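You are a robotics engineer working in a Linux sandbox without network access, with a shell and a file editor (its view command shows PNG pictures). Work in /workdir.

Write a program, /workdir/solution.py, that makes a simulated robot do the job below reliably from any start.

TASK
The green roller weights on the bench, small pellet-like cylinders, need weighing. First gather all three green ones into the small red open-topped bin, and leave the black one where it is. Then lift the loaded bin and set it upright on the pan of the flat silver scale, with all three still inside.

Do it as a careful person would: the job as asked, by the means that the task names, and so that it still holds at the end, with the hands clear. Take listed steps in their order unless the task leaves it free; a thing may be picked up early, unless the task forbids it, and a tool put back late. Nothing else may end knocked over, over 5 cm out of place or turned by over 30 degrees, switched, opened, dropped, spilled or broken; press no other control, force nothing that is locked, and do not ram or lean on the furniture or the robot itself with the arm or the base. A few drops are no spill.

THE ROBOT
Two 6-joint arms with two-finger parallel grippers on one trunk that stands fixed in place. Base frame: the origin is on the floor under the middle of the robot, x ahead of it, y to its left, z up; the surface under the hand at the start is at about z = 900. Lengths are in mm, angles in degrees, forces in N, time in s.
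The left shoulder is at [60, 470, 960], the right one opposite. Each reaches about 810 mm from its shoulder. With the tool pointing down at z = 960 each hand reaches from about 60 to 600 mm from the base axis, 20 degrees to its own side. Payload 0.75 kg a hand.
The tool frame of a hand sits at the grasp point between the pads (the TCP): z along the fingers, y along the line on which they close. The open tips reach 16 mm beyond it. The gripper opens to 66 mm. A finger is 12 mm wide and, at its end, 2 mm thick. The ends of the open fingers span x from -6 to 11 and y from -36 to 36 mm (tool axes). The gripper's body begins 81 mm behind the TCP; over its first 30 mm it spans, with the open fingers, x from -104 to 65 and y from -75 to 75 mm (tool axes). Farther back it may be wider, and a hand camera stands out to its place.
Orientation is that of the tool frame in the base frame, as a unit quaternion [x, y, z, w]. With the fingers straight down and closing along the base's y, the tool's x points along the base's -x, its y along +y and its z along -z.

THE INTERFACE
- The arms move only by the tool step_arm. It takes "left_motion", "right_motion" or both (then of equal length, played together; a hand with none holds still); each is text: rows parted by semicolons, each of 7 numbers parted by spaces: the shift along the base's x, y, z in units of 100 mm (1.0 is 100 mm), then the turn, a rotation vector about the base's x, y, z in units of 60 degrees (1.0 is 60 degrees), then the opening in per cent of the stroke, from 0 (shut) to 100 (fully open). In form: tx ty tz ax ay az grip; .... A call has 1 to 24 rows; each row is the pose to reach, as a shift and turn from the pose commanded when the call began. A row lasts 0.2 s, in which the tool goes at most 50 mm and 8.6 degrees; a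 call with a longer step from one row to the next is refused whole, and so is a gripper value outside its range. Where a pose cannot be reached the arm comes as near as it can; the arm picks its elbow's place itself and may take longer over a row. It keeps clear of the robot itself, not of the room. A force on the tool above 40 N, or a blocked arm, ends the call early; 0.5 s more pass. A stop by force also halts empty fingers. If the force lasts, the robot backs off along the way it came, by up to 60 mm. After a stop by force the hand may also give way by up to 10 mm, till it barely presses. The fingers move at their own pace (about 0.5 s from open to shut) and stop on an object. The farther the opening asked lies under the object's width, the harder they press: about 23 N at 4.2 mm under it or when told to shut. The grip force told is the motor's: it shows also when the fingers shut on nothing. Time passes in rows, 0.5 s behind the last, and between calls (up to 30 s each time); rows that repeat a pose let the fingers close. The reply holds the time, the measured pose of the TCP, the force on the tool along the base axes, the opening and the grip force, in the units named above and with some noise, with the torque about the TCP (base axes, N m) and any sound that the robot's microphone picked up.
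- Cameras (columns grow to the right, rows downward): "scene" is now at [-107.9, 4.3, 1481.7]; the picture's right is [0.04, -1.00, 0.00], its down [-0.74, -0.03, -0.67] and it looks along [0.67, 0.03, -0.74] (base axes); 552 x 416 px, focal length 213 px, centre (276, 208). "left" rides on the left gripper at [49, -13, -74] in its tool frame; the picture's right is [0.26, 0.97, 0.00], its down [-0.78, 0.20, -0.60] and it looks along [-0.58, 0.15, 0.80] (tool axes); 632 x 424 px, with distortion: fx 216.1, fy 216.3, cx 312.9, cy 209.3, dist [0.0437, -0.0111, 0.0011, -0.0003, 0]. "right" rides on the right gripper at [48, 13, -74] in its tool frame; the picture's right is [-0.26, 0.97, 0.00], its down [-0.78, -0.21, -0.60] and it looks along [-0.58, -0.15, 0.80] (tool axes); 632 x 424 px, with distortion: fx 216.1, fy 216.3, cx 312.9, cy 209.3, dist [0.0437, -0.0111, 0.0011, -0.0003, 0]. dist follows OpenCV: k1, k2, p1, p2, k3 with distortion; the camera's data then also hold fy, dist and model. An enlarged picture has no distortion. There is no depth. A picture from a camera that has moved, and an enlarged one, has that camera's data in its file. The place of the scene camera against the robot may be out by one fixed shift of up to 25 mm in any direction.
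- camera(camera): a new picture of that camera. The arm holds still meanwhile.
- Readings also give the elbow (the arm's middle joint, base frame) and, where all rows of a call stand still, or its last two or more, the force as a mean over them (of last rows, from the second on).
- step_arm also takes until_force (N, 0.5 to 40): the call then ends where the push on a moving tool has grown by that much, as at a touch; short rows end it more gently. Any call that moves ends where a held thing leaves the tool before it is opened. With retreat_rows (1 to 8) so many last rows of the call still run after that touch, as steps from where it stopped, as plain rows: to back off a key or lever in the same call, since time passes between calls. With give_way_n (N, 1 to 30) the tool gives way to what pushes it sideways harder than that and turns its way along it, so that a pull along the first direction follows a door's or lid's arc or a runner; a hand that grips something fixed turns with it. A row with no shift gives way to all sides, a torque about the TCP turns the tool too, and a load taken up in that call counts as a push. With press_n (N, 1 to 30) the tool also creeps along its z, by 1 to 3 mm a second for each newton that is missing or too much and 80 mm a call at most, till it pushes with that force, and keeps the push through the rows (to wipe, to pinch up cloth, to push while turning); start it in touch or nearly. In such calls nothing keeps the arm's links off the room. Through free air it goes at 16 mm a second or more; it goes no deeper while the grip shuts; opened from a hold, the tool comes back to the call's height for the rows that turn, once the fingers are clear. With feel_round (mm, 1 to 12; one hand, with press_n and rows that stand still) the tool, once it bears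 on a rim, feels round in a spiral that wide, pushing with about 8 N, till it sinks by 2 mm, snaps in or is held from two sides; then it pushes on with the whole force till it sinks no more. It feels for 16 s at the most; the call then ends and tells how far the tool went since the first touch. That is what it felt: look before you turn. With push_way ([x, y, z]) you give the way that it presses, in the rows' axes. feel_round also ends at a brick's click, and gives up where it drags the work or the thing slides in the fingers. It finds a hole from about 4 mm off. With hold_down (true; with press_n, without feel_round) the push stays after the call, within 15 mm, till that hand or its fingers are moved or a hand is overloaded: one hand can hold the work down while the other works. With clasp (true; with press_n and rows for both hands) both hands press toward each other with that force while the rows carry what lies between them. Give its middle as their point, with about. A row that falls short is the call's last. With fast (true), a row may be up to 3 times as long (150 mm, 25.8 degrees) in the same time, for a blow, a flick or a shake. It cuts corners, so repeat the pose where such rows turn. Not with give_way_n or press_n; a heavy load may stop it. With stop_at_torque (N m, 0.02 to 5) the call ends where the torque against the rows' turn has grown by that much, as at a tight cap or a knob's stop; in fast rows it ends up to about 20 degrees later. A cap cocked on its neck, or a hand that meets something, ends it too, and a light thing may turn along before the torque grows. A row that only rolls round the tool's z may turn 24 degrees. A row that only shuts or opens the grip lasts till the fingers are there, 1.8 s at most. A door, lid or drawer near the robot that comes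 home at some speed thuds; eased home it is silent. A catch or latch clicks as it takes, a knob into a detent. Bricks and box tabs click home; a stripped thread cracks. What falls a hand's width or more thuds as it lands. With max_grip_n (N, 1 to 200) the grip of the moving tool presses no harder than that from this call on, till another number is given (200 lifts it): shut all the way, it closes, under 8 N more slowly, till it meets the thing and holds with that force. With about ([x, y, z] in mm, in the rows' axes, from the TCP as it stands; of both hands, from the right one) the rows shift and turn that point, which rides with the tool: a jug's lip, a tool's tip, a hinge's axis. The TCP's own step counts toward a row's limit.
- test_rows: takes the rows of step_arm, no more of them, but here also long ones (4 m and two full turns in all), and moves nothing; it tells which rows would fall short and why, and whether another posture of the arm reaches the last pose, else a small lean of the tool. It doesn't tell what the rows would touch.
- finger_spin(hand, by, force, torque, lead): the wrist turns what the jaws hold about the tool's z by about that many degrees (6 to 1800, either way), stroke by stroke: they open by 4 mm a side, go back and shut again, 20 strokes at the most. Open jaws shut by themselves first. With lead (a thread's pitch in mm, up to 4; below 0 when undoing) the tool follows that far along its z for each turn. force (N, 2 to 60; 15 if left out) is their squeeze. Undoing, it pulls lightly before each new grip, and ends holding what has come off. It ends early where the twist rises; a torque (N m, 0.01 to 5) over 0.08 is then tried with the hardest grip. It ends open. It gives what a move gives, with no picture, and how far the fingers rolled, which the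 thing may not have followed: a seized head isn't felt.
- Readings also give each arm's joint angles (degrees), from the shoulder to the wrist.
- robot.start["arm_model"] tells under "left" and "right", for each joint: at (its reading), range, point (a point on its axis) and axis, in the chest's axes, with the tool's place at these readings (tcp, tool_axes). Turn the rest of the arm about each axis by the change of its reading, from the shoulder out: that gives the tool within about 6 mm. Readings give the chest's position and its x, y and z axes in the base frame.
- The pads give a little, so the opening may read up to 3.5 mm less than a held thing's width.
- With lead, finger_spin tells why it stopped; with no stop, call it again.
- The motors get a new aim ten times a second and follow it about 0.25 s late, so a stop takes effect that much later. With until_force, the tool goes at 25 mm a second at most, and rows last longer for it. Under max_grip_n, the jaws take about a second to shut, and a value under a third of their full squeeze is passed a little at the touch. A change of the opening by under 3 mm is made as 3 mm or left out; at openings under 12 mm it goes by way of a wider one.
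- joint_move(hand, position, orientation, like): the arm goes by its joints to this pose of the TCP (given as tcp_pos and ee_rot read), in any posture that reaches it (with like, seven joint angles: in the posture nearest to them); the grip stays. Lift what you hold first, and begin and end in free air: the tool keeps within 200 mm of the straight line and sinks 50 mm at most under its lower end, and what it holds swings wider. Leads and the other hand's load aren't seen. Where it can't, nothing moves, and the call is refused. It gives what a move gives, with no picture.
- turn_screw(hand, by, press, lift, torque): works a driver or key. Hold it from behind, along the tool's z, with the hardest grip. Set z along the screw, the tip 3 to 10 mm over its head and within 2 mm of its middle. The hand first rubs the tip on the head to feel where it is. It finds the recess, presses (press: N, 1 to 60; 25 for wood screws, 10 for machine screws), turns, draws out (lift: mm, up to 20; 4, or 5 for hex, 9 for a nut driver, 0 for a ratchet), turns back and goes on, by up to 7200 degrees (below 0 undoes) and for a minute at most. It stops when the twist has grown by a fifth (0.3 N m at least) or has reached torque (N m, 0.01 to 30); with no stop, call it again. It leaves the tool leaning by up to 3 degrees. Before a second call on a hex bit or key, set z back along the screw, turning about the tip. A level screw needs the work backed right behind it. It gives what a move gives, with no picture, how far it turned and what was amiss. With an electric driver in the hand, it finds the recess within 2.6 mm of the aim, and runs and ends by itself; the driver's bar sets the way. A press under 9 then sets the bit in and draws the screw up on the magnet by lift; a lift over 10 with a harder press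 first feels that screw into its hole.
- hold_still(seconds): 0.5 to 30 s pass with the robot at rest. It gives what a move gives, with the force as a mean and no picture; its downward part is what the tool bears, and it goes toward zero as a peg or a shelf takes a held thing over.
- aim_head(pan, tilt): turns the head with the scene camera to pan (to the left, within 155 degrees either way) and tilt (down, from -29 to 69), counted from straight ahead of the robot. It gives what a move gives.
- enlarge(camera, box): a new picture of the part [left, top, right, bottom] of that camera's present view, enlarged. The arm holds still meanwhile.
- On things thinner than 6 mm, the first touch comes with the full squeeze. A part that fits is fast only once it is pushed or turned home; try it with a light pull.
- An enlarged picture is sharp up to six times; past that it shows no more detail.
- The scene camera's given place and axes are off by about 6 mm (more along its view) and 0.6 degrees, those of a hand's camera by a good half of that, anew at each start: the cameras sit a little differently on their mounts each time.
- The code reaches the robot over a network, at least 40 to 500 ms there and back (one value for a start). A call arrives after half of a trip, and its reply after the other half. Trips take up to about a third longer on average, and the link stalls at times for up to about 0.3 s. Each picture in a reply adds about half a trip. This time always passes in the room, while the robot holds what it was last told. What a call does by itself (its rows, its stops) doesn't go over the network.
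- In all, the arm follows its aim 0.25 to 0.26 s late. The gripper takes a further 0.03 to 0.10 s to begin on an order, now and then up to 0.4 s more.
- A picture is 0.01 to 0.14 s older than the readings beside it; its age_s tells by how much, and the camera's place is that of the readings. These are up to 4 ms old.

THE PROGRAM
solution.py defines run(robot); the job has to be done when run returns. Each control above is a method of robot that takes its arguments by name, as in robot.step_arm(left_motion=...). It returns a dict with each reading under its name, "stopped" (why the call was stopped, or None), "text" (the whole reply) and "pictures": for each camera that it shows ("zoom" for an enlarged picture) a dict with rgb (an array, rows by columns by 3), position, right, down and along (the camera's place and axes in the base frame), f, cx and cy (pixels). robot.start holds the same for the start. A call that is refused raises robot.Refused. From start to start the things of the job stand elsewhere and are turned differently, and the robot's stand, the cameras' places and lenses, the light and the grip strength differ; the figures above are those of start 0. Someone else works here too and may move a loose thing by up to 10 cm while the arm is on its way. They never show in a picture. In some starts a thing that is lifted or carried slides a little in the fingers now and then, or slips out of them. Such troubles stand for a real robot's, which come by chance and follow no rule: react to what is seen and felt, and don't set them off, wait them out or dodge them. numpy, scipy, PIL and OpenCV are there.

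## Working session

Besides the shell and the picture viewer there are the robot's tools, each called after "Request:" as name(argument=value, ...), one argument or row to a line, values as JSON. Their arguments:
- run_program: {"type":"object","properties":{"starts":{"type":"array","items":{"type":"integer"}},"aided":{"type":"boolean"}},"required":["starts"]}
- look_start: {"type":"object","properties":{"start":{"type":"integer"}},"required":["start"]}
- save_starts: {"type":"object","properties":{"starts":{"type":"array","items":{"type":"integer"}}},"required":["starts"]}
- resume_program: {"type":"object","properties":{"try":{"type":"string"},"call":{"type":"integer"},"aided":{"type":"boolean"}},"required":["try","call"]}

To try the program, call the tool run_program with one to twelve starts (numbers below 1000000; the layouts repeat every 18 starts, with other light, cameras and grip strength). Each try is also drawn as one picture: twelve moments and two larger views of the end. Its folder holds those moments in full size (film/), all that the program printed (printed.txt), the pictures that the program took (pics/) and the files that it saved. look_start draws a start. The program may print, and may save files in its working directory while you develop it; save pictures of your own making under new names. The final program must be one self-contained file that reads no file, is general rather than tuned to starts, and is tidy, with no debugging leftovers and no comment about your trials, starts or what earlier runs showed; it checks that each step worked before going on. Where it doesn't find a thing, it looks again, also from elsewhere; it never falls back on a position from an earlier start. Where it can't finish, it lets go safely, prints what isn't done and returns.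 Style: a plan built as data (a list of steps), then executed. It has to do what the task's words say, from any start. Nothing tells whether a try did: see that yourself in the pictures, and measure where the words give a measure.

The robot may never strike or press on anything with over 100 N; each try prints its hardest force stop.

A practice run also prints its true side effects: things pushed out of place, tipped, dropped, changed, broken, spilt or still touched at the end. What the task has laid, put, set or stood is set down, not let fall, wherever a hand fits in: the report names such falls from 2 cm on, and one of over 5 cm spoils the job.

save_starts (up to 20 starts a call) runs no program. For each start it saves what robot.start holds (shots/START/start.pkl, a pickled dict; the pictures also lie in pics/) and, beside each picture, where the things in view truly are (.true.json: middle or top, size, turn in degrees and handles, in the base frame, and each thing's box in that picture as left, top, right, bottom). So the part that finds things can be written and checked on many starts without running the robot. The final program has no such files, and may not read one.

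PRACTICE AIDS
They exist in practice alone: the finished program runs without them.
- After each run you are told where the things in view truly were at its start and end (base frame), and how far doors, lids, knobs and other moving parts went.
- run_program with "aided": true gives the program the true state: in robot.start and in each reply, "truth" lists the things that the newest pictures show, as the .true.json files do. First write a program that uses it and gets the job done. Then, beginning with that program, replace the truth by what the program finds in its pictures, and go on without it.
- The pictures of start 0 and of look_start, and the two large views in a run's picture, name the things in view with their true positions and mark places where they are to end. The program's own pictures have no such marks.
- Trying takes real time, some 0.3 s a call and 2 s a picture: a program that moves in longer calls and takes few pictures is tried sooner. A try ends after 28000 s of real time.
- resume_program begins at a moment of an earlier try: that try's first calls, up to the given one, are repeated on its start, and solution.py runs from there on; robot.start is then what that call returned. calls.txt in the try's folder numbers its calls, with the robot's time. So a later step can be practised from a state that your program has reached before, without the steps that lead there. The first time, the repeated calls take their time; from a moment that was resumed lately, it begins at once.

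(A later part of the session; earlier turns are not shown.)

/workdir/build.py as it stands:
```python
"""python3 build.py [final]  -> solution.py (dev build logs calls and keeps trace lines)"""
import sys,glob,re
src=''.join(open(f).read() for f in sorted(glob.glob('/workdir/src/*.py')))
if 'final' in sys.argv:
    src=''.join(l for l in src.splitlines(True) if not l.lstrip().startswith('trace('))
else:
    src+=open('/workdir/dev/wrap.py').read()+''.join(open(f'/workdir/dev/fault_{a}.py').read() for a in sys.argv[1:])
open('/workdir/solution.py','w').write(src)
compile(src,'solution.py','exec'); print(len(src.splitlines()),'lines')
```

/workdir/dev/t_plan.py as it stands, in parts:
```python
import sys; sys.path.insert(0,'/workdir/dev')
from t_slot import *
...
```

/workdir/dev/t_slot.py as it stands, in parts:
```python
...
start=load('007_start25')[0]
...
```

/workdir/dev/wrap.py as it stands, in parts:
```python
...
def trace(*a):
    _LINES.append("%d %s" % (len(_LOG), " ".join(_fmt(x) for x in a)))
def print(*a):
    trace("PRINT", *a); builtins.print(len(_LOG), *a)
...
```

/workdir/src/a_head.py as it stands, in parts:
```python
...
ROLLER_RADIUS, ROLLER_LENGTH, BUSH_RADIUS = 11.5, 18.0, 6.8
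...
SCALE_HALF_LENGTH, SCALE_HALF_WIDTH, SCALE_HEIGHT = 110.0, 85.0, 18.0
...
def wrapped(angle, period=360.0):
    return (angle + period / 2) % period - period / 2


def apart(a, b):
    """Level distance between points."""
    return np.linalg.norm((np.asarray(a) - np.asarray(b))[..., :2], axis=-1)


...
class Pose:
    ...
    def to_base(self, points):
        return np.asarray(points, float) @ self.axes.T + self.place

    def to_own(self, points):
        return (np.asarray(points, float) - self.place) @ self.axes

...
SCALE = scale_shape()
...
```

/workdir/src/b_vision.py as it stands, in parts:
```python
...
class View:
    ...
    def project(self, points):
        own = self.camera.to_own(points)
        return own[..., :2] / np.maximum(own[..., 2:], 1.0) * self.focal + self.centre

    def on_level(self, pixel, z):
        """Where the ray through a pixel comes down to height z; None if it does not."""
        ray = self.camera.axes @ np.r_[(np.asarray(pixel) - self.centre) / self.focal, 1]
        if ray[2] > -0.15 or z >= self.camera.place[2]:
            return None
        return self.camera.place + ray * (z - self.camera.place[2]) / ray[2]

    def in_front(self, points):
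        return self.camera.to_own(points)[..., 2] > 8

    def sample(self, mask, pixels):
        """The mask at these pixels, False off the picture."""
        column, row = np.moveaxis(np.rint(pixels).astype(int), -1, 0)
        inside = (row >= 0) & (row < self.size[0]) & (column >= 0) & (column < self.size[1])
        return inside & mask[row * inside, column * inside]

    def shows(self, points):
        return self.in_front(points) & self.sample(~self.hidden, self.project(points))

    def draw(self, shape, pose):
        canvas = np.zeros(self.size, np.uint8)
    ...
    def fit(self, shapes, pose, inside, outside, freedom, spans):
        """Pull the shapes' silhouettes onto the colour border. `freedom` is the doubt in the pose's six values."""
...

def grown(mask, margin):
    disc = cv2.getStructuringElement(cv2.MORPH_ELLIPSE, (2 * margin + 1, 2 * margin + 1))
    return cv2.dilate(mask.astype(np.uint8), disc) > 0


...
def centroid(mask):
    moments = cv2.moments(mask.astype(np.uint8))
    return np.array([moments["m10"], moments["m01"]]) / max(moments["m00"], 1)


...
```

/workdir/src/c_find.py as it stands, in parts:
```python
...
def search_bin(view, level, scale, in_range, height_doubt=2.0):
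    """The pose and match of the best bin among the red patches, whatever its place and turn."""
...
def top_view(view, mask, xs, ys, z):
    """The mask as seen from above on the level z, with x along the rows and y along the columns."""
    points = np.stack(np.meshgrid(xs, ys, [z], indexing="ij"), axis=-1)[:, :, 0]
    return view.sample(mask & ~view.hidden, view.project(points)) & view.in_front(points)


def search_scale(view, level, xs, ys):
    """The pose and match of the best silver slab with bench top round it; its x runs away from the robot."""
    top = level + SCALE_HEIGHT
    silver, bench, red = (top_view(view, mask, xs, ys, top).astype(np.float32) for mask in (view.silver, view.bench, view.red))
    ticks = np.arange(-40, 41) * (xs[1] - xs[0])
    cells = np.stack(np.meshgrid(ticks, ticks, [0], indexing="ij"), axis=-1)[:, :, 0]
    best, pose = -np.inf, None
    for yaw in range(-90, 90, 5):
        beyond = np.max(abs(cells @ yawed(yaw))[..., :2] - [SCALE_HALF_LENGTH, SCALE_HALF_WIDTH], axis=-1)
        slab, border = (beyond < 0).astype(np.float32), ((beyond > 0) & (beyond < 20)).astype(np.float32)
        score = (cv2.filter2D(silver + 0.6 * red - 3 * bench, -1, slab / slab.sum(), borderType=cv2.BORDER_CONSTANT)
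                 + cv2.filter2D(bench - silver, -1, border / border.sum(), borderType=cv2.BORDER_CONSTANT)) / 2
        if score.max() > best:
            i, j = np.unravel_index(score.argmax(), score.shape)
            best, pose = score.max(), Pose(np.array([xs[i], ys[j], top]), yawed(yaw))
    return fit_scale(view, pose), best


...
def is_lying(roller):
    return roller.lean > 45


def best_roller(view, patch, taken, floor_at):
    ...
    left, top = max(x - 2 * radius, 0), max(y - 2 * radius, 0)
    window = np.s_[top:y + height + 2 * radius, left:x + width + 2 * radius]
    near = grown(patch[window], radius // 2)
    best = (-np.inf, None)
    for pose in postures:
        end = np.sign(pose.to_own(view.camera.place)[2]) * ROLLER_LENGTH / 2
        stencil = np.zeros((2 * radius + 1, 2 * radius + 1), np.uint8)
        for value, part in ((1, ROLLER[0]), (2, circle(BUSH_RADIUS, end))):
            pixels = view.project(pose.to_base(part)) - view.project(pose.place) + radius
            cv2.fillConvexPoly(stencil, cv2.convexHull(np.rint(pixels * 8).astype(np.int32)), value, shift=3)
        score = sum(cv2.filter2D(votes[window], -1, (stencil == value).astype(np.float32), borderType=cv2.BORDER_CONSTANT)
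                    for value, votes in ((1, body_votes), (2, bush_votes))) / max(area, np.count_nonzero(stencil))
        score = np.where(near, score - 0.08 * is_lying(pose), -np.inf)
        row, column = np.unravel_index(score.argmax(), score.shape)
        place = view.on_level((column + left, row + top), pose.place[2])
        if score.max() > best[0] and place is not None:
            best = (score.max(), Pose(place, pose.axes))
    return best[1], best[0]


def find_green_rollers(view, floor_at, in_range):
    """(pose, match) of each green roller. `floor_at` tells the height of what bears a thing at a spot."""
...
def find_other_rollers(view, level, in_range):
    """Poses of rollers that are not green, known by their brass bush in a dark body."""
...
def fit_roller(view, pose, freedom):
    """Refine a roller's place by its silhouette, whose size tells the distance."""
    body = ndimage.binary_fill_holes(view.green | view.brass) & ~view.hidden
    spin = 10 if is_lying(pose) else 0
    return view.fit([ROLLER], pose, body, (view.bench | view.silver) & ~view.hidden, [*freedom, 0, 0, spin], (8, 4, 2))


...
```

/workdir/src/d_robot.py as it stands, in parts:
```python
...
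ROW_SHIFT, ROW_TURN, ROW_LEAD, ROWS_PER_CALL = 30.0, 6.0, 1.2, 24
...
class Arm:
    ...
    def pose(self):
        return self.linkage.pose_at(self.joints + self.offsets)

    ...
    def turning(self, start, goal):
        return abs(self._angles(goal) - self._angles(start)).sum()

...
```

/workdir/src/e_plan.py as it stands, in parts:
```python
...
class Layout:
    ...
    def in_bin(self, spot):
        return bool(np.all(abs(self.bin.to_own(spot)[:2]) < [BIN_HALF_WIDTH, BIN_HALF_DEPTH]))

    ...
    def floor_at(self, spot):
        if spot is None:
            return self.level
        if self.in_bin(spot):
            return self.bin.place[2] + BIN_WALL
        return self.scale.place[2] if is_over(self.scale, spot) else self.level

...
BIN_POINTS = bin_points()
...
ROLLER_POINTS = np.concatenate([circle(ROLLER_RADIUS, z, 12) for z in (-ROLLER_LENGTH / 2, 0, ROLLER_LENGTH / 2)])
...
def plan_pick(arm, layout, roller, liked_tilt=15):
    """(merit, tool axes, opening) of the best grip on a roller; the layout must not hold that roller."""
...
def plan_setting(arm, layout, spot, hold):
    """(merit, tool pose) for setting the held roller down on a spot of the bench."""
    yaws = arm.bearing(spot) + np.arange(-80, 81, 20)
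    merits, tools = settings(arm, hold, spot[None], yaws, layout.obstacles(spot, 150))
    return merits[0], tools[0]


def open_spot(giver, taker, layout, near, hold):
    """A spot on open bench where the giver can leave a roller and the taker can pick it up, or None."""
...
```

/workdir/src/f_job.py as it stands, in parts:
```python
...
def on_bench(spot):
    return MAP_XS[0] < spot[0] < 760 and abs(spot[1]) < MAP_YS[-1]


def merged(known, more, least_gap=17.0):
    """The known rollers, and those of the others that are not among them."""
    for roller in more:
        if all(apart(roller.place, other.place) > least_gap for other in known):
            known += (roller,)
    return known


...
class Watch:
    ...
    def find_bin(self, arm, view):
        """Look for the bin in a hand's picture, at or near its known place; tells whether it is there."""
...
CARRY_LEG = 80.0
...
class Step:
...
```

```bash
cd /workdir && sed -n 1220,1690p solution.py
```

```text
    def clear_way(self, worker=None):
        for arm in self.arms:
            if arm is not worker:
                arm.park(self.level)

    def zoom(self, spot, half_width):
        view = self.head.zoom(spot, half_width)
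        for arm in self.arms:
            view.hide(arm.shape(), arm.pose, 3)
        return view

    def scene_bin(self, spot, scale, height_doubt):
        """The bin's pose from an enlarged scene picture of where it is thought to be, or None."""
        view = self.zoom(spot + 25 * UP, 110)
        pose, _ = search_bin(view, self.level, scale, on_bench, height_doubt)
        pose = pose and fit_bin(view, pose, [20, 20, 2 * height_doubt, 3, 3, 5], (8, 4, 3))
        return pose if pose and bin_match(view, pose, scale) > 0.6 else None

    def survey(self):
        """Map the bench with the scene camera, turning the head if the bin or the scale is not found."""
        self.clear_way()
        height_doubt = 2.0 if self.calibrated else 15.0
        for pan in (0, 30, -30):
            self.head.aim(pan)
            tiles = [self.zoom(np.array([480, y + 5 * pan, self.level]), 330) for y in (200, -200)]
            scale, match = max((search_scale(tile, self.level, MAP_XS, MAP_YS) for tile in tiles), key=by_match)
            rough, _ = max((search_bin(tile, self.level, scale, on_bench, height_doubt) for tile in tiles), key=by_match)
            bin_pose = rough and self.scene_bin(rough.place, scale, height_doubt)
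            if bin_pose and match > 0.5:
                self.layout = Layout(self.level, bin_pose, scale.shifted(self.scale_shift))
                return tiles
        raise Setback("the bin or the scale is not in sight")

    def map_bench(self):
        """Survey the bench, and note its loose rollers and its free room."""
        tiles, layout = self.survey(), self.layout
        if layout.bin.lean < 5:
            floor = layout.scale.place[2] if is_over(layout.scale, layout.bin.place) else layout.level
            layout = replace(layout, bin=levelled(layout.bin, floor))
        greens = sorted((found for tile in tiles for found in find_green_rollers(tile, layout.floor_at, on_bench)), key=by_match)
        loose = merged((), (roller for roller, match in reversed(greens) if match > 0.3 and not layout.in_bin(roller.place)))
        others = merged(loose, (r for tile in tiles for r in find_other_rollers(tile, layout.level, on_bench)))[len(loose):]
        layout = replace(layout, loose=loose, others=others)
        self.layout = replace(layout, room=free_room(tiles, layout))

    def calibrate(self):
        """Bring both hands and the scene camera into line, by the bin that all of them see."""
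        self.survey()
        seen_from_head, scale = self.layout.bin, self.layout.scale
        self.layout = self.layout.shifted((self.level - seen_from_head.place[2]) * UP)
        sightings = []
        for arm in nearest_first(self.arms, seen_from_head.place):
            steepest = viewpoint(arm, self.layout.bin.place, self.level)
            for twist, tilt in ((0, 0), (45, 20), (-45, 20), (0, 40 if steepest and steepest.lean < 30 else 50)):
                if self.go_look(arm, self.layout.bin.place, twist, tilt) and self.find_bin(arm, arm.look()):
                    sightings.append((arm, arm.joints, arm.pose.inverse() @ self.layout.bin))
                    self.layout = replace(self.layout, bin=calibrate(self.arms, sightings, self.level))
        self.clear_way()
        again = self.scene_bin(seen_from_head.place, scale, 15.0)
        if again is None or apart(again.place, seen_from_head.place) > 10 or not sightings:
            raise Setback("the bin was moved")
        self.head.shift = self.layout.bin.place - (seen_from_head.place + again.place) / 2
        self.level, self.calibrated = self.layout.bin.place[2], True

    def go_look(self, arm, spot, twist=0.0, least_tilt=0):
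        """Take the hand to where it sees the spot; tells whether there is such a place."""
        pose = viewpoint(arm, spot, self.level, twist, least_tilt)
        if pose is not None:
            self.clear_way(arm)
            arm.travel(pose)
        return pose is not None

    def find_bin(self, arm, view):
        """Look for the bin in a hand's picture, at or near its known place; tells whether it is there."""
        known, scale = self.layout.bin, self.layout.scale
        freedom = [8, 8, 3, 1.2, 1.2, 5] if self.calibrated else [20, 20, 10, 4, 4, 5]
        pose = fit_bin(view, known, freedom, (32, 20, 10, 5, 3))
        if bin_match(view, pose, scale) < 0.88:
            found, _ = search_bin(view, self.level, scale, lambda spot: apart(spot, known.place) < 170, freedom[2])
            if found is not None:
                turned = wrapped(heading(found.axes[:, 0]) - heading(known.axes[:, 0]), 90)
                alike = fit_bin(view, Pose(found.place, yawed(turned) @ known.axes), freedom)
                options = ((pose, 0.0), (alike, 0.03), (found, 0.06))
                pose, _ = max(((p, bin_match(view, p, scale) - doubt) for p, doubt in options), key=by_match)
        match = bin_match(view, pose, scale)
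        if match > 0.7:
            self.layout = replace(self.layout, bin=levelled(pose) if self.calibrated and pose.lean < 5 else pose)
        return match > 0.7

    def sight_bin(self, arm, leeway):
        """Bring the bin's pose up to date through the hand's camera; it must be within the leeway of the known one."""
        known = self.layout.bin
        if not self.find_bin(arm, arm.look()):
            raise Setback("the hand's camera does not find the bin")
        change = known.inverse() @ self.layout.bin
        if apart(change.place, 0) > leeway or abs(heading(change.axes[:, 0])) > 20:
            raise Setback("the bin was moved")

    def sight_roller(self, arm, known, leeway):
        """Find a roller in the hand's picture, within the leeway of its known place, which stands if the bin hides it."""
        view = arm.look()
        drawn = view.draw(ROLLER, known)
        if np.sum(drawn & view.red) > 0.4 * drawn.sum() and self.layout.bin_between(known.place, view.camera.place):
            return known
        layout = self.layout.shifted((known.place[2] - self.rest_height(known)) * UP)
        found = [r for r, match in find_green_rollers(view, layout.floor_at, lambda spot: apart(spot, known.place) < 60)
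                 if match > 0.3]
        roller = min(found, key=lambda r: apart(r.place, known.place), default=None)
        if roller is None or apart(roller.place, known.place) > leeway:
            raise Setback("the roller is not where it was")
        roller = fit_roller(view, roller, [8, 8, 5])
        return roller

    def rest_height(self, roller):
        return self.layout.floor_at(roller.place) + (ROLLER_RADIUS if is_lying(roller) else ROLLER_LENGTH / 2)

    def note_rollers(self, view):
        """Add the rollers that a hand's picture shows in the bin, and loose ones as far as some are missing."""
        layout = self.layout
        found = find_green_rollers(view, layout.floor_at, lambda spot: on_bench(spot) and apart(spot, view.camera.place) < 220)
        inside = [layout.bin.inverse() @ r for r, match in found if layout.in_bin(r.place) and match > 0.2]
        outside = [r for r, match in found if not layout.in_bin(r.place) and match > 0.45]
        stowed = merged(layout.stowed, inside)
        loose = tuple(r for r in layout.loose if not layout.in_bin(r.place))
        loose = merged(loose, outside, 22.0)[:max(len(loose), ROLLERS_WANTED - len(stowed))]
        self.layout = replace(layout, stowed=stowed, loose=loose)

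    def count(self, arm, wanted=0):
        """Look into the bin and note afresh what it holds; from other sides too, until so many rollers are seen."""
        self.layout, seen = replace(self.layout, stowed=()), False
        for twist in (0, 55, -55):
            aimed_at = self.layout.bin.place
            view = arm.look() if self.go_look(arm, aimed_at, twist) else None
            if view is not None and self.find_bin(arm, view):
                seen = True
                self.note_rollers(view)
                if len(self.layout.stowed) >= wanted and apart(self.layout.bin.place, aimed_at) < 30:
                    return
        if not seen:
            raise Setback("the hand's camera does not find the bin")

    def take_stock(self):
        """Map the bench and look into the bin; where rollers are missing, look for them from elsewhere."""
        if not self.calibrated:
            self.calibrate()
        self.map_bench()
        if not self.scale_shift.any() and not is_over(self.layout.scale, self.layout.bin.place):
            self.gauge_scale()
        nearest, other = nearest_first(self.arms, self.layout.bin.place)
        self.count(nearest, ROLLERS_WANTED - len(self.layout.loose))
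        middle = self.layout.bin.place
        lookouts = [(nearest, middle + [70, 0, 0]), (other, middle), (other, middle + [70, 0, 0])]
        lookouts += [(self.arms[int(y < 0)], np.array([x, y, self.level]))
                     for y in (80, -80, 260, -260, 440, -440) for x in (400, 530)]
        for arm, spot in lookouts:
            if len(self.layout.stowed) + len(self.layout.loose) < ROLLERS_WANTED and self.go_look(arm, spot):
                view = arm.look()
                if apart(spot, middle) < 100:
                    self.find_bin(arm, view)
                self.note_rollers(view)

    def check_scale(self):
        """The scene camera must show the scale where it is known to be."""
        known = self.layout.scale.shifted(-self.scale_shift)
        view = self.zoom(known.place, 260)
        scale = fit_scale(view, known)
        top = view.draw(SCALE, scale) & ~view.hidden & ~view.red
        if apart(scale.place, known.place) > 8 or np.sum(top & view.bench & ~view.glare) > 0.1 * top.sum() + 100:
            raise Setback("the scale was moved")

    def gauge_scale(self):
        """Measure the empty scale's place through the nearer hand's camera, from where that sees the far corners."""
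        known = self.layout.scale
        arm = nearest_first(self.arms, known.place)[0]
        if self.go_look(arm, known.to_base([60, 0, 0])):
            scale = fit_scale(arm.look(), known, (32, 16, 8, 4, 3), 3.0)
            self.clear_way()
            self.check_scale()
            self.scale_shift = (scale.place - known.place) * [1, 1, 0]
            self.layout = replace(self.layout, scale=known.shifted(self.scale_shift))


# ---------------------------------------------------------------- handling

CARRY_LEG = 80.0
LEAST_PINCH = 9.0  # of the wall's height between the fingers, for setting out on a carry


class Hands:
    """The steps of the job. Each one checks its outcome and raises a Setback if it did not work."""

    def __init__(self, watch):
        self.watch = watch

    @property
    def layout(self):
        return self.watch.layout

    def withdraw(self, arm):
        arm.rise_by(50)
        arm.move(standoff(arm, arm.pose, self.watch.level))

    def pick(self, arm, roller, liked_tilt):
        """Take a roller from the bench."""
        watch = self.watch
        watch.clear_way(arm)
        watch.layout = around = self.layout.without(roller)
        merit, axes, arm.opening = plan_pick(arm, around, roller, liked_tilt)
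        if axes is None:
            arm.opening = STROKE
            raise Setback("the roller is out of reach")
        arm.travel(standoff(arm, roller_grip(roller, axes), watch.level))
        known = roller
        for back, leeway in ((55, 25), (24, 12), (0, 8)):
            roller = watch.sight_roller(arm, roller, leeway)
            if is_lying(roller) != is_lying(known):
                raise Setback("the roller does not stand as it did")
            axes = arm.within_reach(roller_grip(roller, axes)).axes
            arm.sink_to(roller_grip(roller, axes).backed_off(back), 2.0 if back < 30 else 6.0)
        roller = watch.sight_roller(arm, roller, 8)
        if np.linalg.norm(arm.pose.place - roller_grip(roller, axes).place) > 3:
            arm.sink_to(roller_grip(roller, axes))
        hold = arm.pose.inverse() @ roller
        hold = Pose(hold.place * [1, 0, 1], hold.axes)
        arm.set_fingers(0)
        arm.load = Load(ROLLER, roller, hold, hold)
        self.check_roller_held(arm)
        self.withdraw(arm)
        self.check_roller_held(arm)

    @staticmethod
    def check_roller_held(arm):
        if not arm.has_roller:
            raise Setback("the fingers do not hold the roller")

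    def release(self, arm, opening):
        arm.set_fingers(opening)
        arm.load = None
        self.withdraw(arm)

    def leave(self, arm, spot):
        """Set the held roller down on a spot of the bench."""
        merit, tool = plan_setting(arm, self.layout, spot, arm.load.hold)
        if not np.isfinite(merit):
            raise Setback("the spot is out of reach")
        arm.travel(standoff(arm, tool, self.watch.level))
        arm.sink_to(tool.backed_off(25), 4.0)
        self.check_roller_held(arm)
        if arm.sink_to(tool.shifted(-2 * UP)) > 10:
            raise Setback("the roller came to rest on something")
        self.release(arm, 46)

    def stow(self, arm):
        """Set the held roller down in the bin."""
        watch, hold = self.watch, arm.load.hold
        before = len(self.layout.stowed)
        merit, tool = plan_slot(arm, self.layout, hold)
        if not np.isfinite(merit):
            raise Setback("the bin is out of reach")
        slot = self.layout.bin.inverse() @ tool
        arm.travel(standoff(arm, tool, watch.level))
        for back, leeway in ((66, 20), (30, 10)):
            self.check_roller_held(arm)
            watch.sight_bin(arm, leeway)
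            arm.sink_to((self.layout.bin @ slot).backed_off(back), 1.5)
        if arm.sink_to((self.layout.bin @ slot).shifted(-UP), 1.5) > 10:
            raise Setback("the roller came to rest on something")
        self.release(arm, RELEASE_OPENING)
        watch.count(arm, before + 1)
        if len(self.layout.stowed) <= before:
            raise Setback("the bin shows no more rollers than before")

    def lift_bin(self, arm, goal):
        """Pinch a wall of the bin, in a way that suits the carry to the goal, and lift it."""
        watch = self.watch
        cost, grip = plan_grip(arm, self.layout, goal)
        if not np.isfinite(cost):
            raise Setback("the bin is out of reach")
        watch.clear_way(arm)
        arm.opening = WALL_OPENING
        arm.travel(standoff(arm, self.layout.bin @ grip, self.layout.bin.place[2] + 10))
        for back, leeway in ((50, 30), (0, 12)):
            watch.sight_bin(arm, leeway)
            above = arm.sink_to((self.layout.bin @ grip).backed_off(back))
        if above > 8:
            raise Setback("the fingers came to rest on something")
        origin = self.layout.bin
        hold = arm.pose.inverse() @ origin
        arm.set_fingers(0)
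        if not arm.has_wall:
            raise Setback("the fingers do not pinch the wall")
        arm.load = Load(BIN, origin, hold, hold)
        arm.rise_by(watch.level + BIN_LIFT - arm.load.lowest(arm.pose), 10.0)
        self.check_bin_held(arm)
        if BIN_HEIGHT - arm.load.hold.to_own(TIP)[2] < LEAST_PINCH:
            raise Setback("the bin has slid down to the fingertips")

    def check_bin_held(self, arm):
        """Note how the bin hangs in the fingers now."""
        if not arm.has_wall:
            arm.load = None
            raise Setback("the bin has slipped out of the fingers")
        view = arm.look()
        pose = search_held_bin(view, arm.pose, arm.load.first_hold)
        if bin_match(view, pose, self.layout.scale) < 0.65:
            raise Setback("the picture does not show how the bin is held")
        arm.load = replace(arm.load, hold=arm.pose.inverse() @ pose)

    def carry(self, arm, goal):
        """Take the held bin to above the goal: low over the bench, in short legs with a look after each."""
        height, end = self.watch.level + BIN_LIFT, arm.load.tool_at(goal)
        for legs in range(int((apart(arm.pose.place, end.place) + arm.turning(arm.pose, end)) / CARRY_LEG + 0.8), 0, -1):
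            if arm.load.lowest(arm.pose) < height - 8:
                arm.rise_by(height - arm.load.lowest(arm.pose), 10.0)
            pose = arm.between(arm.pose, arm.load.tool_at(goal), 1 / legs)
            arm.move(arm.within_reach(pose.shifted((height - arm.load.lowest(pose)) * UP)), 14.0)
            self.check_bin_held(arm)

    def set_bin_down(self, arm, goal):
        """Carry the held bin to the goal, or to the pan if that is None, lower it until it stands, and let go."""
        to_pan = goal is None
        goal = plan_pan_pose(arm, self.layout) if to_pan else goal
        if goal is None:
            raise Setback("the pan is out of reach")
        self.carry(arm, goal)
        if to_pan:
            self.watch.check_scale()
        arm.sink_to(arm.load.tool_at(goal).shifted(12 * UP), 3.0)
        self.check_bin_held(arm)
        if arm.sink_to(arm.load.tool_at(goal).shifted(-3 * UP)) > 12:
            raise Setback("the bin came to rest on something")
        before = len(self.layout.stowed)
        self.watch.layout = replace(self.layout, bin=goal)
        self.release(arm, WALL_OPENING)
        self.watch.count(arm, before)
        if len(self.layout.stowed) < before:
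            raise Setback("the bin shows fewer rollers than before")

    def put_back(self, arm):
        """Set the held roller down where it came from, or on open bench if that place is cramped."""
        self.withdraw(arm)
        origin, hold = np.r_[arm.load.origin.place[:2], self.watch.level], arm.load.hold
        spot = open_spot(arm, arm, self.layout, origin, hold) if plan_setting(arm, self.layout, origin, hold)[0] < 4 else None
        self.leave(arm, origin if spot is None else spot)

    def make_safe(self):
        """After a setback: set down what is held, and take the hands up."""
        for arm in (arm for arm in self.watch.arms if not arm.parked):
            arm.shunned.append(arm.pose)
            if arm.load is not None and arm.load.shape is BIN:
                self.check_bin_held(arm)
                self.set_bin_down(arm, arm.load.origin)
            elif arm.load is not None and arm.has_roller:
                self.put_back(arm)
            else:
                self.release(arm, max(arm.opening, WALL_OPENING))

    def let_go(self):
        """The last resort: lower what is held straight down until it rests, and open."""
        for arm in (arm for arm in self.watch.arms if arm.load is not None):
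            spot = arm.pose.to_base(arm.load.hold.place)
            floor = self.layout.scale.place[2] if is_over(self.layout.scale, spot) else self.watch.level
            arm.sink_to(arm.pose.shifted((floor - arm.load.lowest(arm.pose)) * UP))
            self.release(arm, RELEASE_OPENING)


# ---------------------------------------------------------------- the plan

MOST_ROUNDS = 12
MOST_EMPTY_PLANS = 2
EASY_PICK = 5.0  # under this merit the other hand brings the roller nearer
WORST_SLOT = -2.0  # under this merit the bin is brought nearer


@dataclass(frozen=True)
class Step:
    what: str
    action: object
    arguments: tuple = ()


def gathering_steps(hands, stower, helper, layout, tilt):
    """Each loose roller goes into the bin, by way of the helper's hand if the stowing hand cannot reach it."""
    steps = []
    for _ in layout.loose[:ROLLERS_WANTED - len(layout.stowed)]:
        picks = [(plan_pick(stower, layout.without(r), r, tilt)[0], r) for r in layout.loose]
        merit, roller = max(picks, key=lambda pick: pick[0])
        layout = layout.without(roller)
        if merit < EASY_PICK:
            other_merit, axes, _ = plan_pick(helper, layout, roller)
            spot = open_spot(helper, stower, layout, roller.place, hold_with(axes)) if other_merit > merit else None
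            if spot is not None:
                steps += [Step("pick up a far roller", hands.pick, (helper, roller, 15)),
                          Step("leave it for the other hand", hands.leave, (helper, spot))]
                roller = standing(spot)
        steps += [Step("pick up a roller", hands.pick, (stower, roller, tilt)),
                  Step("set it into the bin", hands.stow, (stower,))]
    return steps


def carrying_steps(hands, carries):
    steps = []
    for arm, goal in carries:
        steps += [Step("lift the bin", hands.lift_bin, (arm, goal)),
                  Step("set it on the pan" if goal is None else "set it down on open bench", hands.set_bin_down, (arm, goal))]
    return steps


def build_plan(hands, arms, layout):
    """The steps that lead from this layout toward the finished job, as far as the things that were found allow."""
    steps = []
    if len(layout.stowed) < ROLLERS_WANTED and layout.loose:
        slots = [(*plan_slot(arm, layout, hold_with(tool_axes(0, 20))), arm) for arm in arms]
        merit, slot, stower = max(slots, key=lambda entry: entry[0] - 0.01 * apart(entry[2].shoulder, layout.bin.place))
        blocked = any(is_blocked(arms, layout, roller) for roller in layout.loose)
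        fetch = plan_fetch(arms, layout, -np.inf if blocked else 30.0) if blocked or merit < WORST_SLOT else []
        if fetch or not np.isfinite(merit):
            return carrying_steps(hands, fetch)
        steps = gathering_steps(hands, stower, next(arm for arm in arms if arm is not stower), layout, slot.lean)
    if len(layout.stowed) + len(layout.loose) >= ROLLERS_WANTED:
        steps += carrying_steps(hands, plan_carries(arms, replace(layout, loose=())))
    return steps


def not_done(layout):
    """What is still to do, in words."""
    if layout is None:
        return ["the bin and the scale were not found"]
    left = []
    if len(layout.stowed) < ROLLERS_WANTED:
        left.append(f"only {len(layout.stowed)} of {ROLLERS_WANTED} green rollers are seen in the bin")
    if apart(layout.bin.place, layout.pan.place) > PAN_TOLERANCE or layout.bin.lean > 5:
        left.append("the bin does not stand on the pan")
    return left


def attempt(step):
    """Run a step; tells whether it worked."""
    try:
        step.action(*step.arguments)
    except Setback as setback:
        print(f"{step.what}: {setback}")
        return False
    return True


def run(robot):
    link = Link(robot)
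    arms = [Arm(link, side) for side in ("left", "right")]
    watch = Watch(Head(link), arms)
    hands = Hands(watch)
    take_stock = Step("take stock", watch.take_stock)
    recovery = [Step("set down what is held", hands.make_safe)] * 3 + [Step("let go", hands.let_go)]
    empty_plans = 0
    for _ in range(MOST_ROUNDS):
        worked = attempt(take_stock)
        if worked:
            if not not_done(watch.layout) or empty_plans == MOST_EMPTY_PLANS:
                break
            plan = build_plan(hands, arms, watch.layout)
            empty_plans += not plan
            worked = all(attempt(step) for step in plan)
        if not worked and not any(attempt(step) for step in recovery):
            break
    attempt(Step("take the hands clear", watch.clear_way))
    left = not_done(watch.layout)
    print("Not done: " + "; ".join(left) if left else "Done: the bin stands on the pan with the three green rollers.")
```

```bash
cd /workdir && cat > dev/lint.py <<'EOF'
import ast,collections,re
src=open('/workdir/solution.py').read(); tree=ast.parse(src)
loads=collections.Counter()
for n in ast.walk(tree):
    if isinstance(n,ast.Name) and isinstance(n.ctx,ast.Load): loads[n.id]+=1
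    if isinstance(n,ast.Attribute) and isinstance(n.ctx,ast.Load): loads[n.attr]+=1
for n in ast.walk(tree):
    if isinstance(n,(ast.FunctionDef,ast.ClassDef)) and not loads[n.name] and not n.name.startswith('__'): print('unused def',n.name,n.lineno)
    if isinstance(n,ast.Attribute) and isinstance(n.ctx,ast.Store) and not loads[n.attr]: print('unused attr',n.attr,n.lineno)
    if isinstance(n,(ast.Import,ast.ImportFrom)):
        for a in n.names:
            if not loads[a.asname or a.name]: print('unused import',a.name)
for n in tree.body:
    if isinstance(n,ast.Assign):
        for t in ast.walk(n):
            if isinstance(t,ast.Name) and isinstance(t.ctx,ast.Store) and not loads[t.id]: print('unused const',t.id)
for f in ast.walk(tree):
    if isinstance(f,ast.FunctionDef):
        st={t.id:t.lineno for t in ast.walk(f) if isinstance(t,ast.Name) and isinstance(t.ctx,ast.Store)}
        st.update({a.arg:f.lineno for a in f.args.args})
        ld={t.id for t in ast.walk(f) if isinstance(t,ast.Name) and isinstance(t.ctx,ast.Load)}
        for k,l in st.items():
            if k not in ld and k not in('_','self'): print('unused local',f.name,k,l)
print('longest',max(map(len,src.splitlines())),'over120',sum(len(l)>120 for l in src.splitlines()))
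print(re.findall(r'.*(?:trace|open\(|pickle|truth|start \d|trial|TODO).*',src))
EOF
python3 dev/lint.py; grep -n "trace(" src/*.py; python3 -m pyflakes solution.py 2>&1 | head -3; awk 'length>120{print FILENAME": "FNR": "$0}' src/*.py
```

```text
unused def shows 207
unused local find_bin arm 1292
unused local pick merit 1427
longest 129 over120 26
['        trials = [(level, 0)] + [(scale.place[2], step) for step in (0, 18, 36, 54) if apart(spot, scale.place) < 130]', '        for (floor, step), yaw in itertools.product(trials, range(0, 360, 18)):']
src/d_robot.py:87:            trace("  seat", self.side, shown.place, match)
src/d_robot.py:197:            trace("    move", self.side[0], goal.place, self.pose.place - goal.place, turn_vector(self.pose.axes @ goal.axes.T), self.lead[1:3], self.joints[2], "STOP" if stopped else "")
src/f_job.py:59:        trace("  scene bin", pose and pose.place, pose and [heading(pose.axes[:, 0]), pose.lean, bin_match(view, pose, scale)])
src/f_job.py:70:            trace("  scale", scale.place, [heading(scale.axes[:, 0]), match])
src/f_job.py:85:        trace("  greens", *[(r.place, round(float(m), 2), is_lying(r)) for r, m in greens])
src/f_job.py:109:        trace("calibrated", self.head.shift, self.layout.bin.place, heading(self.layout.bin.axes[:, 0]), *[a.offsets for a in self.arms])
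src/f_job.py:132:        trace("  hand bin", arm.side, arm.pose.place, pose.place, pose.place - known.place, turn_vector(pose.axes @ known.axes.T), match)
src/f_job.py:151:            trace("  hand roller hidden")
src/f_job.py:160:        trace("  hand roller", arm.side, roller.place, roller.place - known.place, arm.pose.to_own(roller.place), is_lying(roller))
src/f_job.py:170:        trace("  hand greens", *[(r.place, round(float(m), 2), is_lying(r), layout.in_bin(r.place)) for r, m in found])
src/f_job.py:218:        trace("  scale again", scale.place - known.place, np.sum(top & view.bench) / (top.sum() + 1), int(top.sum()))
src/f_job.py:228:            trace("  hand scale", scale.place, scale.place - known.place, turn_vector(scale.axes @ known.axes.T))
src/f_job.py:261:        trace("  pick merit", merit)
src/f_job.py:280:        trace("  gripped", arm.width, hold.place)
src/f_job.py:315:        trace("  slot", merit, (slot @ hold).place, tool.lean, (tool @ hold).lean)
src/f_job.py:332:        trace("  grip", cost, grip.to_base(TIP), grip.lean)
src/f_job.py:346:        trace("  gripped", arm.width)
src/f_job.py:362:        trace("  held bin", pose.place, pose.place - (arm.pose @ arm.load.first_hold).place, pose.lean, BIN_HEIGHT - pose.to_own(arm.pose.to_base(TIP))[2], bin_match(view, pose, self.layout.scale))
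src/f_job.py:473:        trace("  first slot", merit)
src/f_job.py:498:    trace(step.what)
python3.13: No module named pyflakes
src/b_vision.py: 70:                 cv2.fillConvexPoly(canvas, cv2.convexHull(np.rint(self.project(points) * 8).astype(np.int32)), 1, shift=3)
src/b_vision.py: 108:         share = np.einsum("nkc,nc->nk", colours - colours[:, -1:], contrast) / (np.sum(contrast ** 2, axis=1) + 1)[:, None]
src/c_find.py: 60:     """The pinched bin's pose. From where it was gripped it may slide down; less readily it shifts or swings about the pads."""
src/c_find.py: 85:     silver, bench, red = (top_view(view, mask, xs, ys, top).astype(np.float32) for mask in (view.silver, view.bench, view.red))
src/c_find.py: 102:     return view.fit([SCALE], pose, ~bench & ~view.red & ~view.hidden, bench & ~view.hidden, [8, 8, height_doubt, 0, 0, 4], spans)
src/c_find.py: 142:         score = sum(cv2.filter2D(votes[window], -1, (stencil == value).astype(np.float32), borderType=cv2.BORDER_CONSTANT)
src/c_find.py: 156:         spots = [view.on_level(centroid(patch), floor_at(None) + step + ROLLER_LENGTH / 2) for step in (SCALE_HEIGHT, 0)]
src/d_robot.py: 36:         self.upper, self.fore, self.hand = np.linalg.norm([elbow - shoulder, wrist - elbow, model["tcp"] - wrist], axis=1)
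src/d_robot.py: 121:         twist = abs(wrapped(np.degrees(np.arctan2(-axes[..., 0, 1], axes[..., 1, 1]) - np.arctan2(way[..., 1], way[..., 0]))))
src/d_robot.py: 165:         count = int(1.5 * max(np.linalg.norm(goal.place - start.place) / pace, self.turning(start, goal) / ROW_TURN)) + 2
src/d_robot.py: 197:             trace("    move", self.side[0], goal.place, self.pose.place - goal.place, turn_vector(self.pose.axes @ goal.axes.T), self.lead[1:3], self.joints[2], "STOP" if stopped else "")
src/d_robot.py: 213:         """Go down to the goal, making up for what the joints lag, or until landed; returns how far above it the hand stays."""
src/d_robot.py: 270:     """Learn the joints' true zeros from (arm, read joints, pose in the tool frame) of one level thing; returns its pose."""
src/d_robot.py: 304:         half = min(half_width * self.wide.focal[0] / self.wide.camera.to_own(spot)[2], width / 2) * np.array([1, height / width])
src/e_plan.py: 111:         gap = np.minimum(gap, np.sqrt((x - held[0]) ** 2 + y ** 2 + np.maximum(z - held[2], 0) ** 2) - ROLLER_RADIUS - 0.5)
src/e_plan.py: 179:     points = np.concatenate([layout.bin.to_base(BIN_POINTS)] + [(layout.bin @ r).to_base(ROLLER_POINTS) for r in layout.stowed])
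src/e_plan.py: 239:     """Tool poses in the bin's frame that pinch one of its three high walls as far down as there is room, and their costs."""
src/e_plan.py: 343:     """A tool pose from which the hand's camera sees a spot clear of the fingers, as steeply as reach allows; or None."""
src/f_job.py: 59:         trace("  scene bin", pose and pose.place, pose and [heading(pose.axes[:, 0]), pose.lean, bin_match(view, pose, scale)])
src/f_job.py: 71:             rough, _ = max((search_bin(tile, self.level, scale, on_bench, height_doubt) for tile in tiles), key=by_match)
src/f_job.py: 84:         greens = sorted((found for tile in tiles for found in find_green_rollers(tile, layout.floor_at, on_bench)), key=by_match)
src/f_job.py: 86:         loose = merged((), (roller for roller, match in reversed(greens) if match > 0.3 and not layout.in_bin(roller.place)))
src/f_job.py: 87:         others = merged(loose, (r for tile in tiles for r in find_other_rollers(tile, layout.level, on_bench)))[len(loose):]
src/f_job.py: 109:         trace("calibrated", self.head.shift, self.layout.bin.place, heading(self.layout.bin.axes[:, 0]), *[a.offsets for a in self.arms])
src/f_job.py: 132:         trace("  hand bin", arm.side, arm.pose.place, pose.place, pose.place - known.place, turn_vector(pose.axes @ known.axes.T), match)
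src/f_job.py: 147:         """Find a roller in the hand's picture, within the leeway of its known place, which stands if the bin hides it."""
src/f_job.py: 160:         trace("  hand roller", arm.side, roller.place, roller.place - known.place, arm.pose.to_own(roller.place), is_lying(roller))
src/f_job.py: 169:         found = find_green_rollers(view, layout.floor_at, lambda spot: on_bench(spot) and apart(spot, view.camera.place) < 220)
src/f_job.py: 362:         trace("  held bin", pose.place, pose.place - (arm.pose @ arm.load.first_hold).place, pose.lean, BIN_HEIGHT - pose.to_own(arm.pose.to_base(TIP))[2], bin_match(view, pose, self.layout.scale))
src/f_job.py: 370:         for legs in range(int((apart(arm.pose.place, end.place) + arm.turning(arm.pose, end)) / CARRY_LEG + 0.8), 0, -1):
src/f_job.py: 401:         spot = open_spot(arm, arm, self.layout, origin, hold) if plan_setting(arm, self.layout, origin, hold)[0] < 4 else None
src/f_job.py: 463:                   Step("set it on the pan" if goal is None else "set it down on open bench", hands.set_bin_down, (arm, goal))]
```

```bash
cd /workdir && cp -r src bak/src6 && cat dev/ed.py && cat > /tmp/tidy.py <<'EOF'
import sys; sys.path.insert(0,'/workdir/dev')
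import re
def sub(f,a,b,n=1):
    p='/workdir/src/'+f; s=open(p).read(); assert s.count(a)==n,(f,a,s.count(a)); open(p,'w').write(s.replace(a,b))
sub('b_vision.py','''    def shows(self, points):
        return self.in_front(points) & self.sample(~self.hidden, self.project(points))

''','')
sub('b_vision.py','''                cv2.fillConvexPoly(canvas, cv2.convexHull(np.rint(self.project(points) * 8).astype(np.int32)), 1, shift=3)''','''                fill_hull(canvas, self.project(points), 1)''')
sub('b_vision.py','''        share = np.einsum("nkc,nc->nk", colours - colours[:, -1:], contrast) / (np.sum(contrast ** 2, axis=1) + 1)[:, None]
''','''        share = np.einsum("nkc,nc->nk", colours - colours[:, -1:], contrast)
        share /= np.sum(contrast ** 2, axis=1, keepdims=True) + 1
''')
sub('b_vision.py','''def grown(mask, margin):''','''def fill_hull(canvas, pixels, value):
    cv2.fillConvexPoly(canvas, cv2.convexHull(np.rint(pixels * 8).astype(np.int32)), value, shift=3)


def grown(mask, margin):''')
sub('c_find.py','''            pixels = view.project(pose.to_base(part)) - view.project(pose.place) + radius
            cv2.fillConvexPoly(stencil, cv2.convexHull(np.rint(pixels * 8).astype(np.int32)), value, shift=3)
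        score = sum(cv2.filter2D(votes[window], -1, (stencil == value).astype(np.float32), borderType=cv2.BORDER_CONSTANT)
''','''            fill_hull(stencil, view.project(pose.to_base(part)) - view.project(pose.place) + radius, value)
        score = sum(swept_sum(votes[window], (stencil == value).astype(np.float32))
''')
sub('c_find.py','''        score = (cv2.filter2D(silver + 0.6 * red - 3 * bench, -1, slab / slab.sum(), borderType=cv2.BORDER_CONSTANT)
                 + cv2.filter2D(bench - silver, -1, border / border.sum(), borderType=cv2.BORDER_CONSTANT)) / 2
''','''        score = (swept_sum(silver + 0.6 * red - 3 * bench, slab / slab.sum())
                 + swept_sum(bench - silver, border / border.sum())) / 2
''')
sub('b_vision.py','''def grown(mask, margin):''','''def swept_sum(votes, stencil):
    """For each place of the stencil's middle, the sum of the votes that it covers."""
    return cv2.filter2D(votes, -1, stencil, borderType=cv2.BORDER_CONSTANT)


def grown(mask, margin):''')
sub('c_find.py','''    """The pinched bin's pose. From where it was gripped it may slide down; less readily it shifts or swings about the pads."""''','''    """The pinched bin's pose. It may have slid down since the grip; less readily it shifts or swings about the pads."""''')
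sub('c_find.py','''    silver, bench, red = (top_view(view, mask, xs, ys, top).astype(np.float32) for mask in (view.silver, view.bench, view.red))''','''    silver, bench, red = (top_view(view, mask, xs, ys, top).astype(np.float32)
                          for mask in (view.silver, view.bench, view.red))''')
sub('c_find.py','''    return view.fit([SCALE], pose, ~bench & ~view.red & ~view.hidden, bench & ~view.hidden, [8, 8, height_doubt, 0, 0, 4], spans)''','''    freedom = [8, 8, height_doubt, 0, 0, 4]
    return view.fit([SCALE], pose, ~bench & ~view.red & ~view.hidden, bench & ~view.hidden, freedom, spans)''')
sub('c_find.py','''        spots = [view.on_level(centroid(patch), floor_at(None) + step + ROLLER_LENGTH / 2) for step in (SCALE_HEIGHT, 0)]''','''        spots = [view.on_level(centroid(patch), floor_at(None) + step + ROLLER_LENGTH / 2)
                 for step in (SCALE_HEIGHT, 0)]''')
sub('d_robot.py','''        self.upper, self.fore, self.hand = np.linalg.norm([elbow - shoulder, wrist - elbow, model["tcp"] - wrist], axis=1)''','''        links = [elbow - shoulder, wrist - elbow, model["tcp"] - wrist]
        self.upper, self.fore, self.hand = np.linalg.norm(links, axis=1)''')
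sub('d_robot.py','''        twist = abs(wrapped(np.degrees(np.arctan2(-axes[..., 0, 1], axes[..., 1, 1]) - np.arctan2(way[..., 1], way[..., 0]))))''','''        yaw, bearing = np.arctan2(-axes[..., 0, 1], axes[..., 1, 1]), np.arctan2(way[..., 1], way[..., 0])
        twist = abs(wrapped(np.degrees(yaw - bearing)))''')
sub('d_robot.py','''        count = int(1.5 * max(np.linalg.norm(goal.place - start.place) / pace, self.turning(start, goal) / ROW_TURN)) + 2''','''        rows = max(np.linalg.norm(goal.place - start.place) / pace, self.turning(start, goal) / ROW_TURN)
        count = int(1.5 * rows) + 2''')
sub('d_robot.py','''        """Go down to the goal, making up for what the joints lag, or until landed; returns how far above it the hand stays."""''','''        """Go down to the goal or until landed, making up for the joints' lag; returns the height left to go."""''')
sub('d_robot.py','''    """Learn the joints' true zeros from (arm, read joints, pose in the tool frame) of one level thing; returns its pose."""''','''    """Learn the joints' true zeros from (arm, read joints, pose in tool frame) of one level thing; returns its pose."""''')
sub('d_robot.py','''        half = min(half_width * self.wide.focal[0] / self.wide.camera.to_own(spot)[2], width / 2) * np.array([1, height / width])''','''        columns = min(half_width * self.wide.focal[0] / self.wide.camera.to_own(spot)[2], width / 2)
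        half = columns * np.array([1, height / width])''')
sub('e_plan.py','''        gap = np.minimum(gap, np.sqrt((x - held[0]) ** 2 + y ** 2 + np.maximum(z - held[2], 0) ** 2) - ROLLER_RADIUS - 0.5)''','''        from_middle = np.sqrt((x - held[0]) ** 2 + y ** 2 + np.maximum(z - held[2], 0) ** 2)
        gap = np.minimum(gap, from_middle - ROLLER_RADIUS - 0.5)''')
sub('e_plan.py','''    points = np.concatenate([layout.bin.to_base(BIN_POINTS)] + [(layout.bin @ r).to_base(ROLLER_POINTS) for r in layout.stowed])''','''    points = layout.bin.to_base(np.concatenate([BIN_POINTS] + [r.to_base(ROLLER_POINTS) for r in layout.stowed]))''')
sub('e_plan.py','''    """Tool poses in the bin's frame that pinch one of its three high walls as far down as there is room, and their costs."""''','''    """Tool poses in the bin's frame that pinch one of its high walls as far down as there is room, and their costs."""''')
sub('e_plan.py','''    """A tool pose from which the hand's camera sees a spot clear of the fingers, as steeply as reach allows; or None."""''','''    """A tool pose from which the hand's camera sees a spot past the fingers, as steeply as reach allows; or None."""''')
sub('f_job.py','''            rough, _ = max((search_bin(tile, self.level, scale, on_bench, height_doubt) for tile in tiles), key=by_match)''','''            bins = [search_bin(tile, self.level, scale, on_bench, height_doubt) for tile in tiles]
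            rough, _ = max(bins, key=by_match)''')
sub('f_job.py','''        greens = sorted((found for tile in tiles for found in find_green_rollers(tile, layout.floor_at, on_bench)), key=by_match)''','''        greens = [found for tile in tiles for found in find_green_rollers(tile, layout.floor_at, on_bench)]
        greens.sort(key=by_match, reverse=True)''')
sub('f_job.py','''        loose = merged((), (roller for roller, match in reversed(greens) if match > 0.3 and not layout.in_bin(roller.place)))
        others = merged(loose, (r for tile in tiles for r in find_other_rollers(tile, layout.level, on_bench)))[len(loose):]
        layout = replace(layout, loose=loose, others=others)''','''        loose = merged((), (r for r, match in greens if match > 0.3 and not layout.in_bin(r.place)))
        rollers = merged(loose, (r for tile in tiles for r in find_other_rollers(tile, layout.level, on_bench)))
        layout = replace(layout, loose=loose, others=rollers[len(loose):])''')
sub('f_job.py','''        """Find a roller in the hand's picture, within the leeway of its known place, which stands if the bin hides it."""''','''        """Find a roller in the hand's picture, within the leeway of its last seen place, unless the bin hides it."""''')
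sub('f_job.py','''        found = find_green_rollers(view, layout.floor_at, lambda spot: on_bench(spot) and apart(spot, view.camera.place) < 220)''','''        found = find_green_rollers(view, layout.floor_at,
                                   lambda spot: on_bench(spot) and apart(spot, view.camera.place) < 220)''')
sub('f_job.py','''        for legs in range(int((apart(arm.pose.place, end.place) + arm.turning(arm.pose, end)) / CARRY_LEG + 0.8), 0, -1):''','''        length = apart(arm.pose.place, end.place) + arm.turning(arm.pose, end)
        for legs in range(int(length / CARRY_LEG + 0.8), 0, -1):''')
sub('f_job.py','''        spot = open_spot(arm, arm, self.layout, origin, hold) if plan_setting(arm, self.layout, origin, hold)[0] < 4 else None''','''        cramped = plan_setting(arm, self.layout, origin, hold)[0] < 4
        spot = open_spot(arm, arm, self.layout, origin, hold) if cramped else None''')
sub('f_job.py','''        steps += [Step("lift the bin", hands.lift_bin, (arm, goal)),
                  Step("set it on the pan" if goal is None else "set it down on open bench", hands.set_bin_down, (arm, goal))]''','''        where = "the pan" if goal is None else "open bench"
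        steps += [Step("lift the bin", hands.lift_bin, (arm, goal)),
                  Step(f"set it down on {where}", hands.set_bin_down, (arm, goal))]''')
sub('f_job.py','def find_bin(self, arm, view):','def find_bin(self, view):')
sub('f_job.py','self.find_bin(arm, ','self.find_bin(',4)
sub('f_job.py','trace("  hand bin", arm.side, arm.pose.place, pose.place','trace("  hand bin", view.camera.place, pose.place')
sub('f_job.py','''        merit, axes, arm.opening = plan_pick(arm, around, roller, liked_tilt)
        trace("  pick merit", merit)
''','''        _, axes, arm.opening = plan_pick(arm, around, roller, liked_tilt)
''')
sub('f_job.py','''        roller = fit_roller(view, roller, [8, 8, 5])
        trace("  hand roller", arm.side, roller.place, roller.place - known.place, arm.pose.to_own(roller.place), is_lying(roller))
        return roller
''','''        trace("  hand roller", arm.side, roller.place, roller.place - known.place, arm.pose.to_own(roller.place), is_lying(roller))
        return fit_roller(view, roller, [8, 8, 5])
''')
EOF
python3 /tmp/tidy.py && python3 build.py final && python3 dev/lint.py; sed -n 1,30p dev/t_plan.py
```

```text
def sub(f,a,b):
    f='/workdir/src/'+f; s=open(f).read(); assert s.count(a)==1,(f,a,s.count(a)); open(f,'w').write(s.replace(a,b))
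def span(f,a,z,b):
    "replace from a up to (not including) z"
    f='/workdir/src/'+f; s=open(f).read(); assert s.count(a)==1,(f,a,s.count(a)); i=s.index(a); j=s.index(z,i+1); open(f,'w').write(s[:i]+b+s[j:])
1705 lines
longest 120 over120 0
['        trials = [(level, 0)] + [(scale.place[2], step) for step in (0, 18, 36, 54) if apart(spot, scale.place) < 130]', '        for (floor, step), yaw in itertools.product(trials, range(0, 360, 18)):']
import sys; sys.path.insert(0,'/workdir/dev')
from t_slot import *
import t_slot
g=t_slot.__dict__
def elb(arm,pose): return -arm.linkage.joints_at(pose)[2]
def one(i):
    L=lay(i); cells=grid(MAP_XS,MAP_YS,900.)
    x0=L.scale.place[0]
    free=(cells[:,0]>x0-130)&(cells[:,0]<x0+170)&(apart(cells,L.others[0].place)>12)&~np.all(abs(L.scale.to_own(cells)[:,:2])<[110,85],axis=1)
    L=replace(L,room=MAP_CELL*ndimage.distance_transform_edt(free.reshape(len(MAP_XS),-1)))
    H=Hands(None); plan=build_plan(H,arms,L); out=[]; hold=None
    for s in plan:
        arm=s.arguments[0]
        if s.action==H.pick:
            r=s.arguments[1]; L=L.without(r); m,axes,op=plan_pick(arm,L,r,s.arguments[2]); t=roller_grip(r,axes); hold=t.inverse()@r
            out.append('P%s%4.1f t%2.0f e%2.0f'%(arm.side[0],m,t.lean,elb(arm,t)))
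        elif s.action==H.stow:
            m,t=plan_slot(arm,L,hold); r=t@hold; L=replace(L,stowed=L.stowed+(L.bin.inverse()@standing(np.r_[r.place[:2],903]),))
            out.append('S%4.1f t%2.0f z%2.0f e%2.0f'%(m,t.lean,r.place[2]-912,elb(arm,t)))
        elif s.action==H.leave:
            m,t=plan_setting(arm,L,s.arguments[1],hold); out.append('L e%2.0f'%elb(arm,t))
        elif s.action==H.lift_bin:
            c,gr=plan_grip(arm,L,s.arguments[1]); t=L.bin@gr
            out.append('G%s%4.1f t%2.0f d%2.0f e%2.0f'%(arm.side[0],c,t.lean,52-gr.to_base(TIP)[2],min(elb(arm,t),elb(arm,t.shifted(45*UP)))))
            arm.load=Load(BIN,L.bin,gr.inverse(),gr.inverse())
        else:
            goal=s.arguments[1] or plan_pan_pose(arm,L); out.append('D e%2.0f'%elb(arm,arm.load.tool_at(goal).shifted(27*UP))); arm.load=None; L=replace(L,bin=goal)
    return '%2d '%i+'|'.join(out)
from multiprocessing import Pool
with Pool(2) as p: P('\n'.join(p.map(one,range(18),1)))
```

```bash
cd /workdir && md5sum solution.py && cp solution.py bak/final_v1.py
```

```text
6eef0c7aeb49523fae2abe901c1ecb43  solution.py
```

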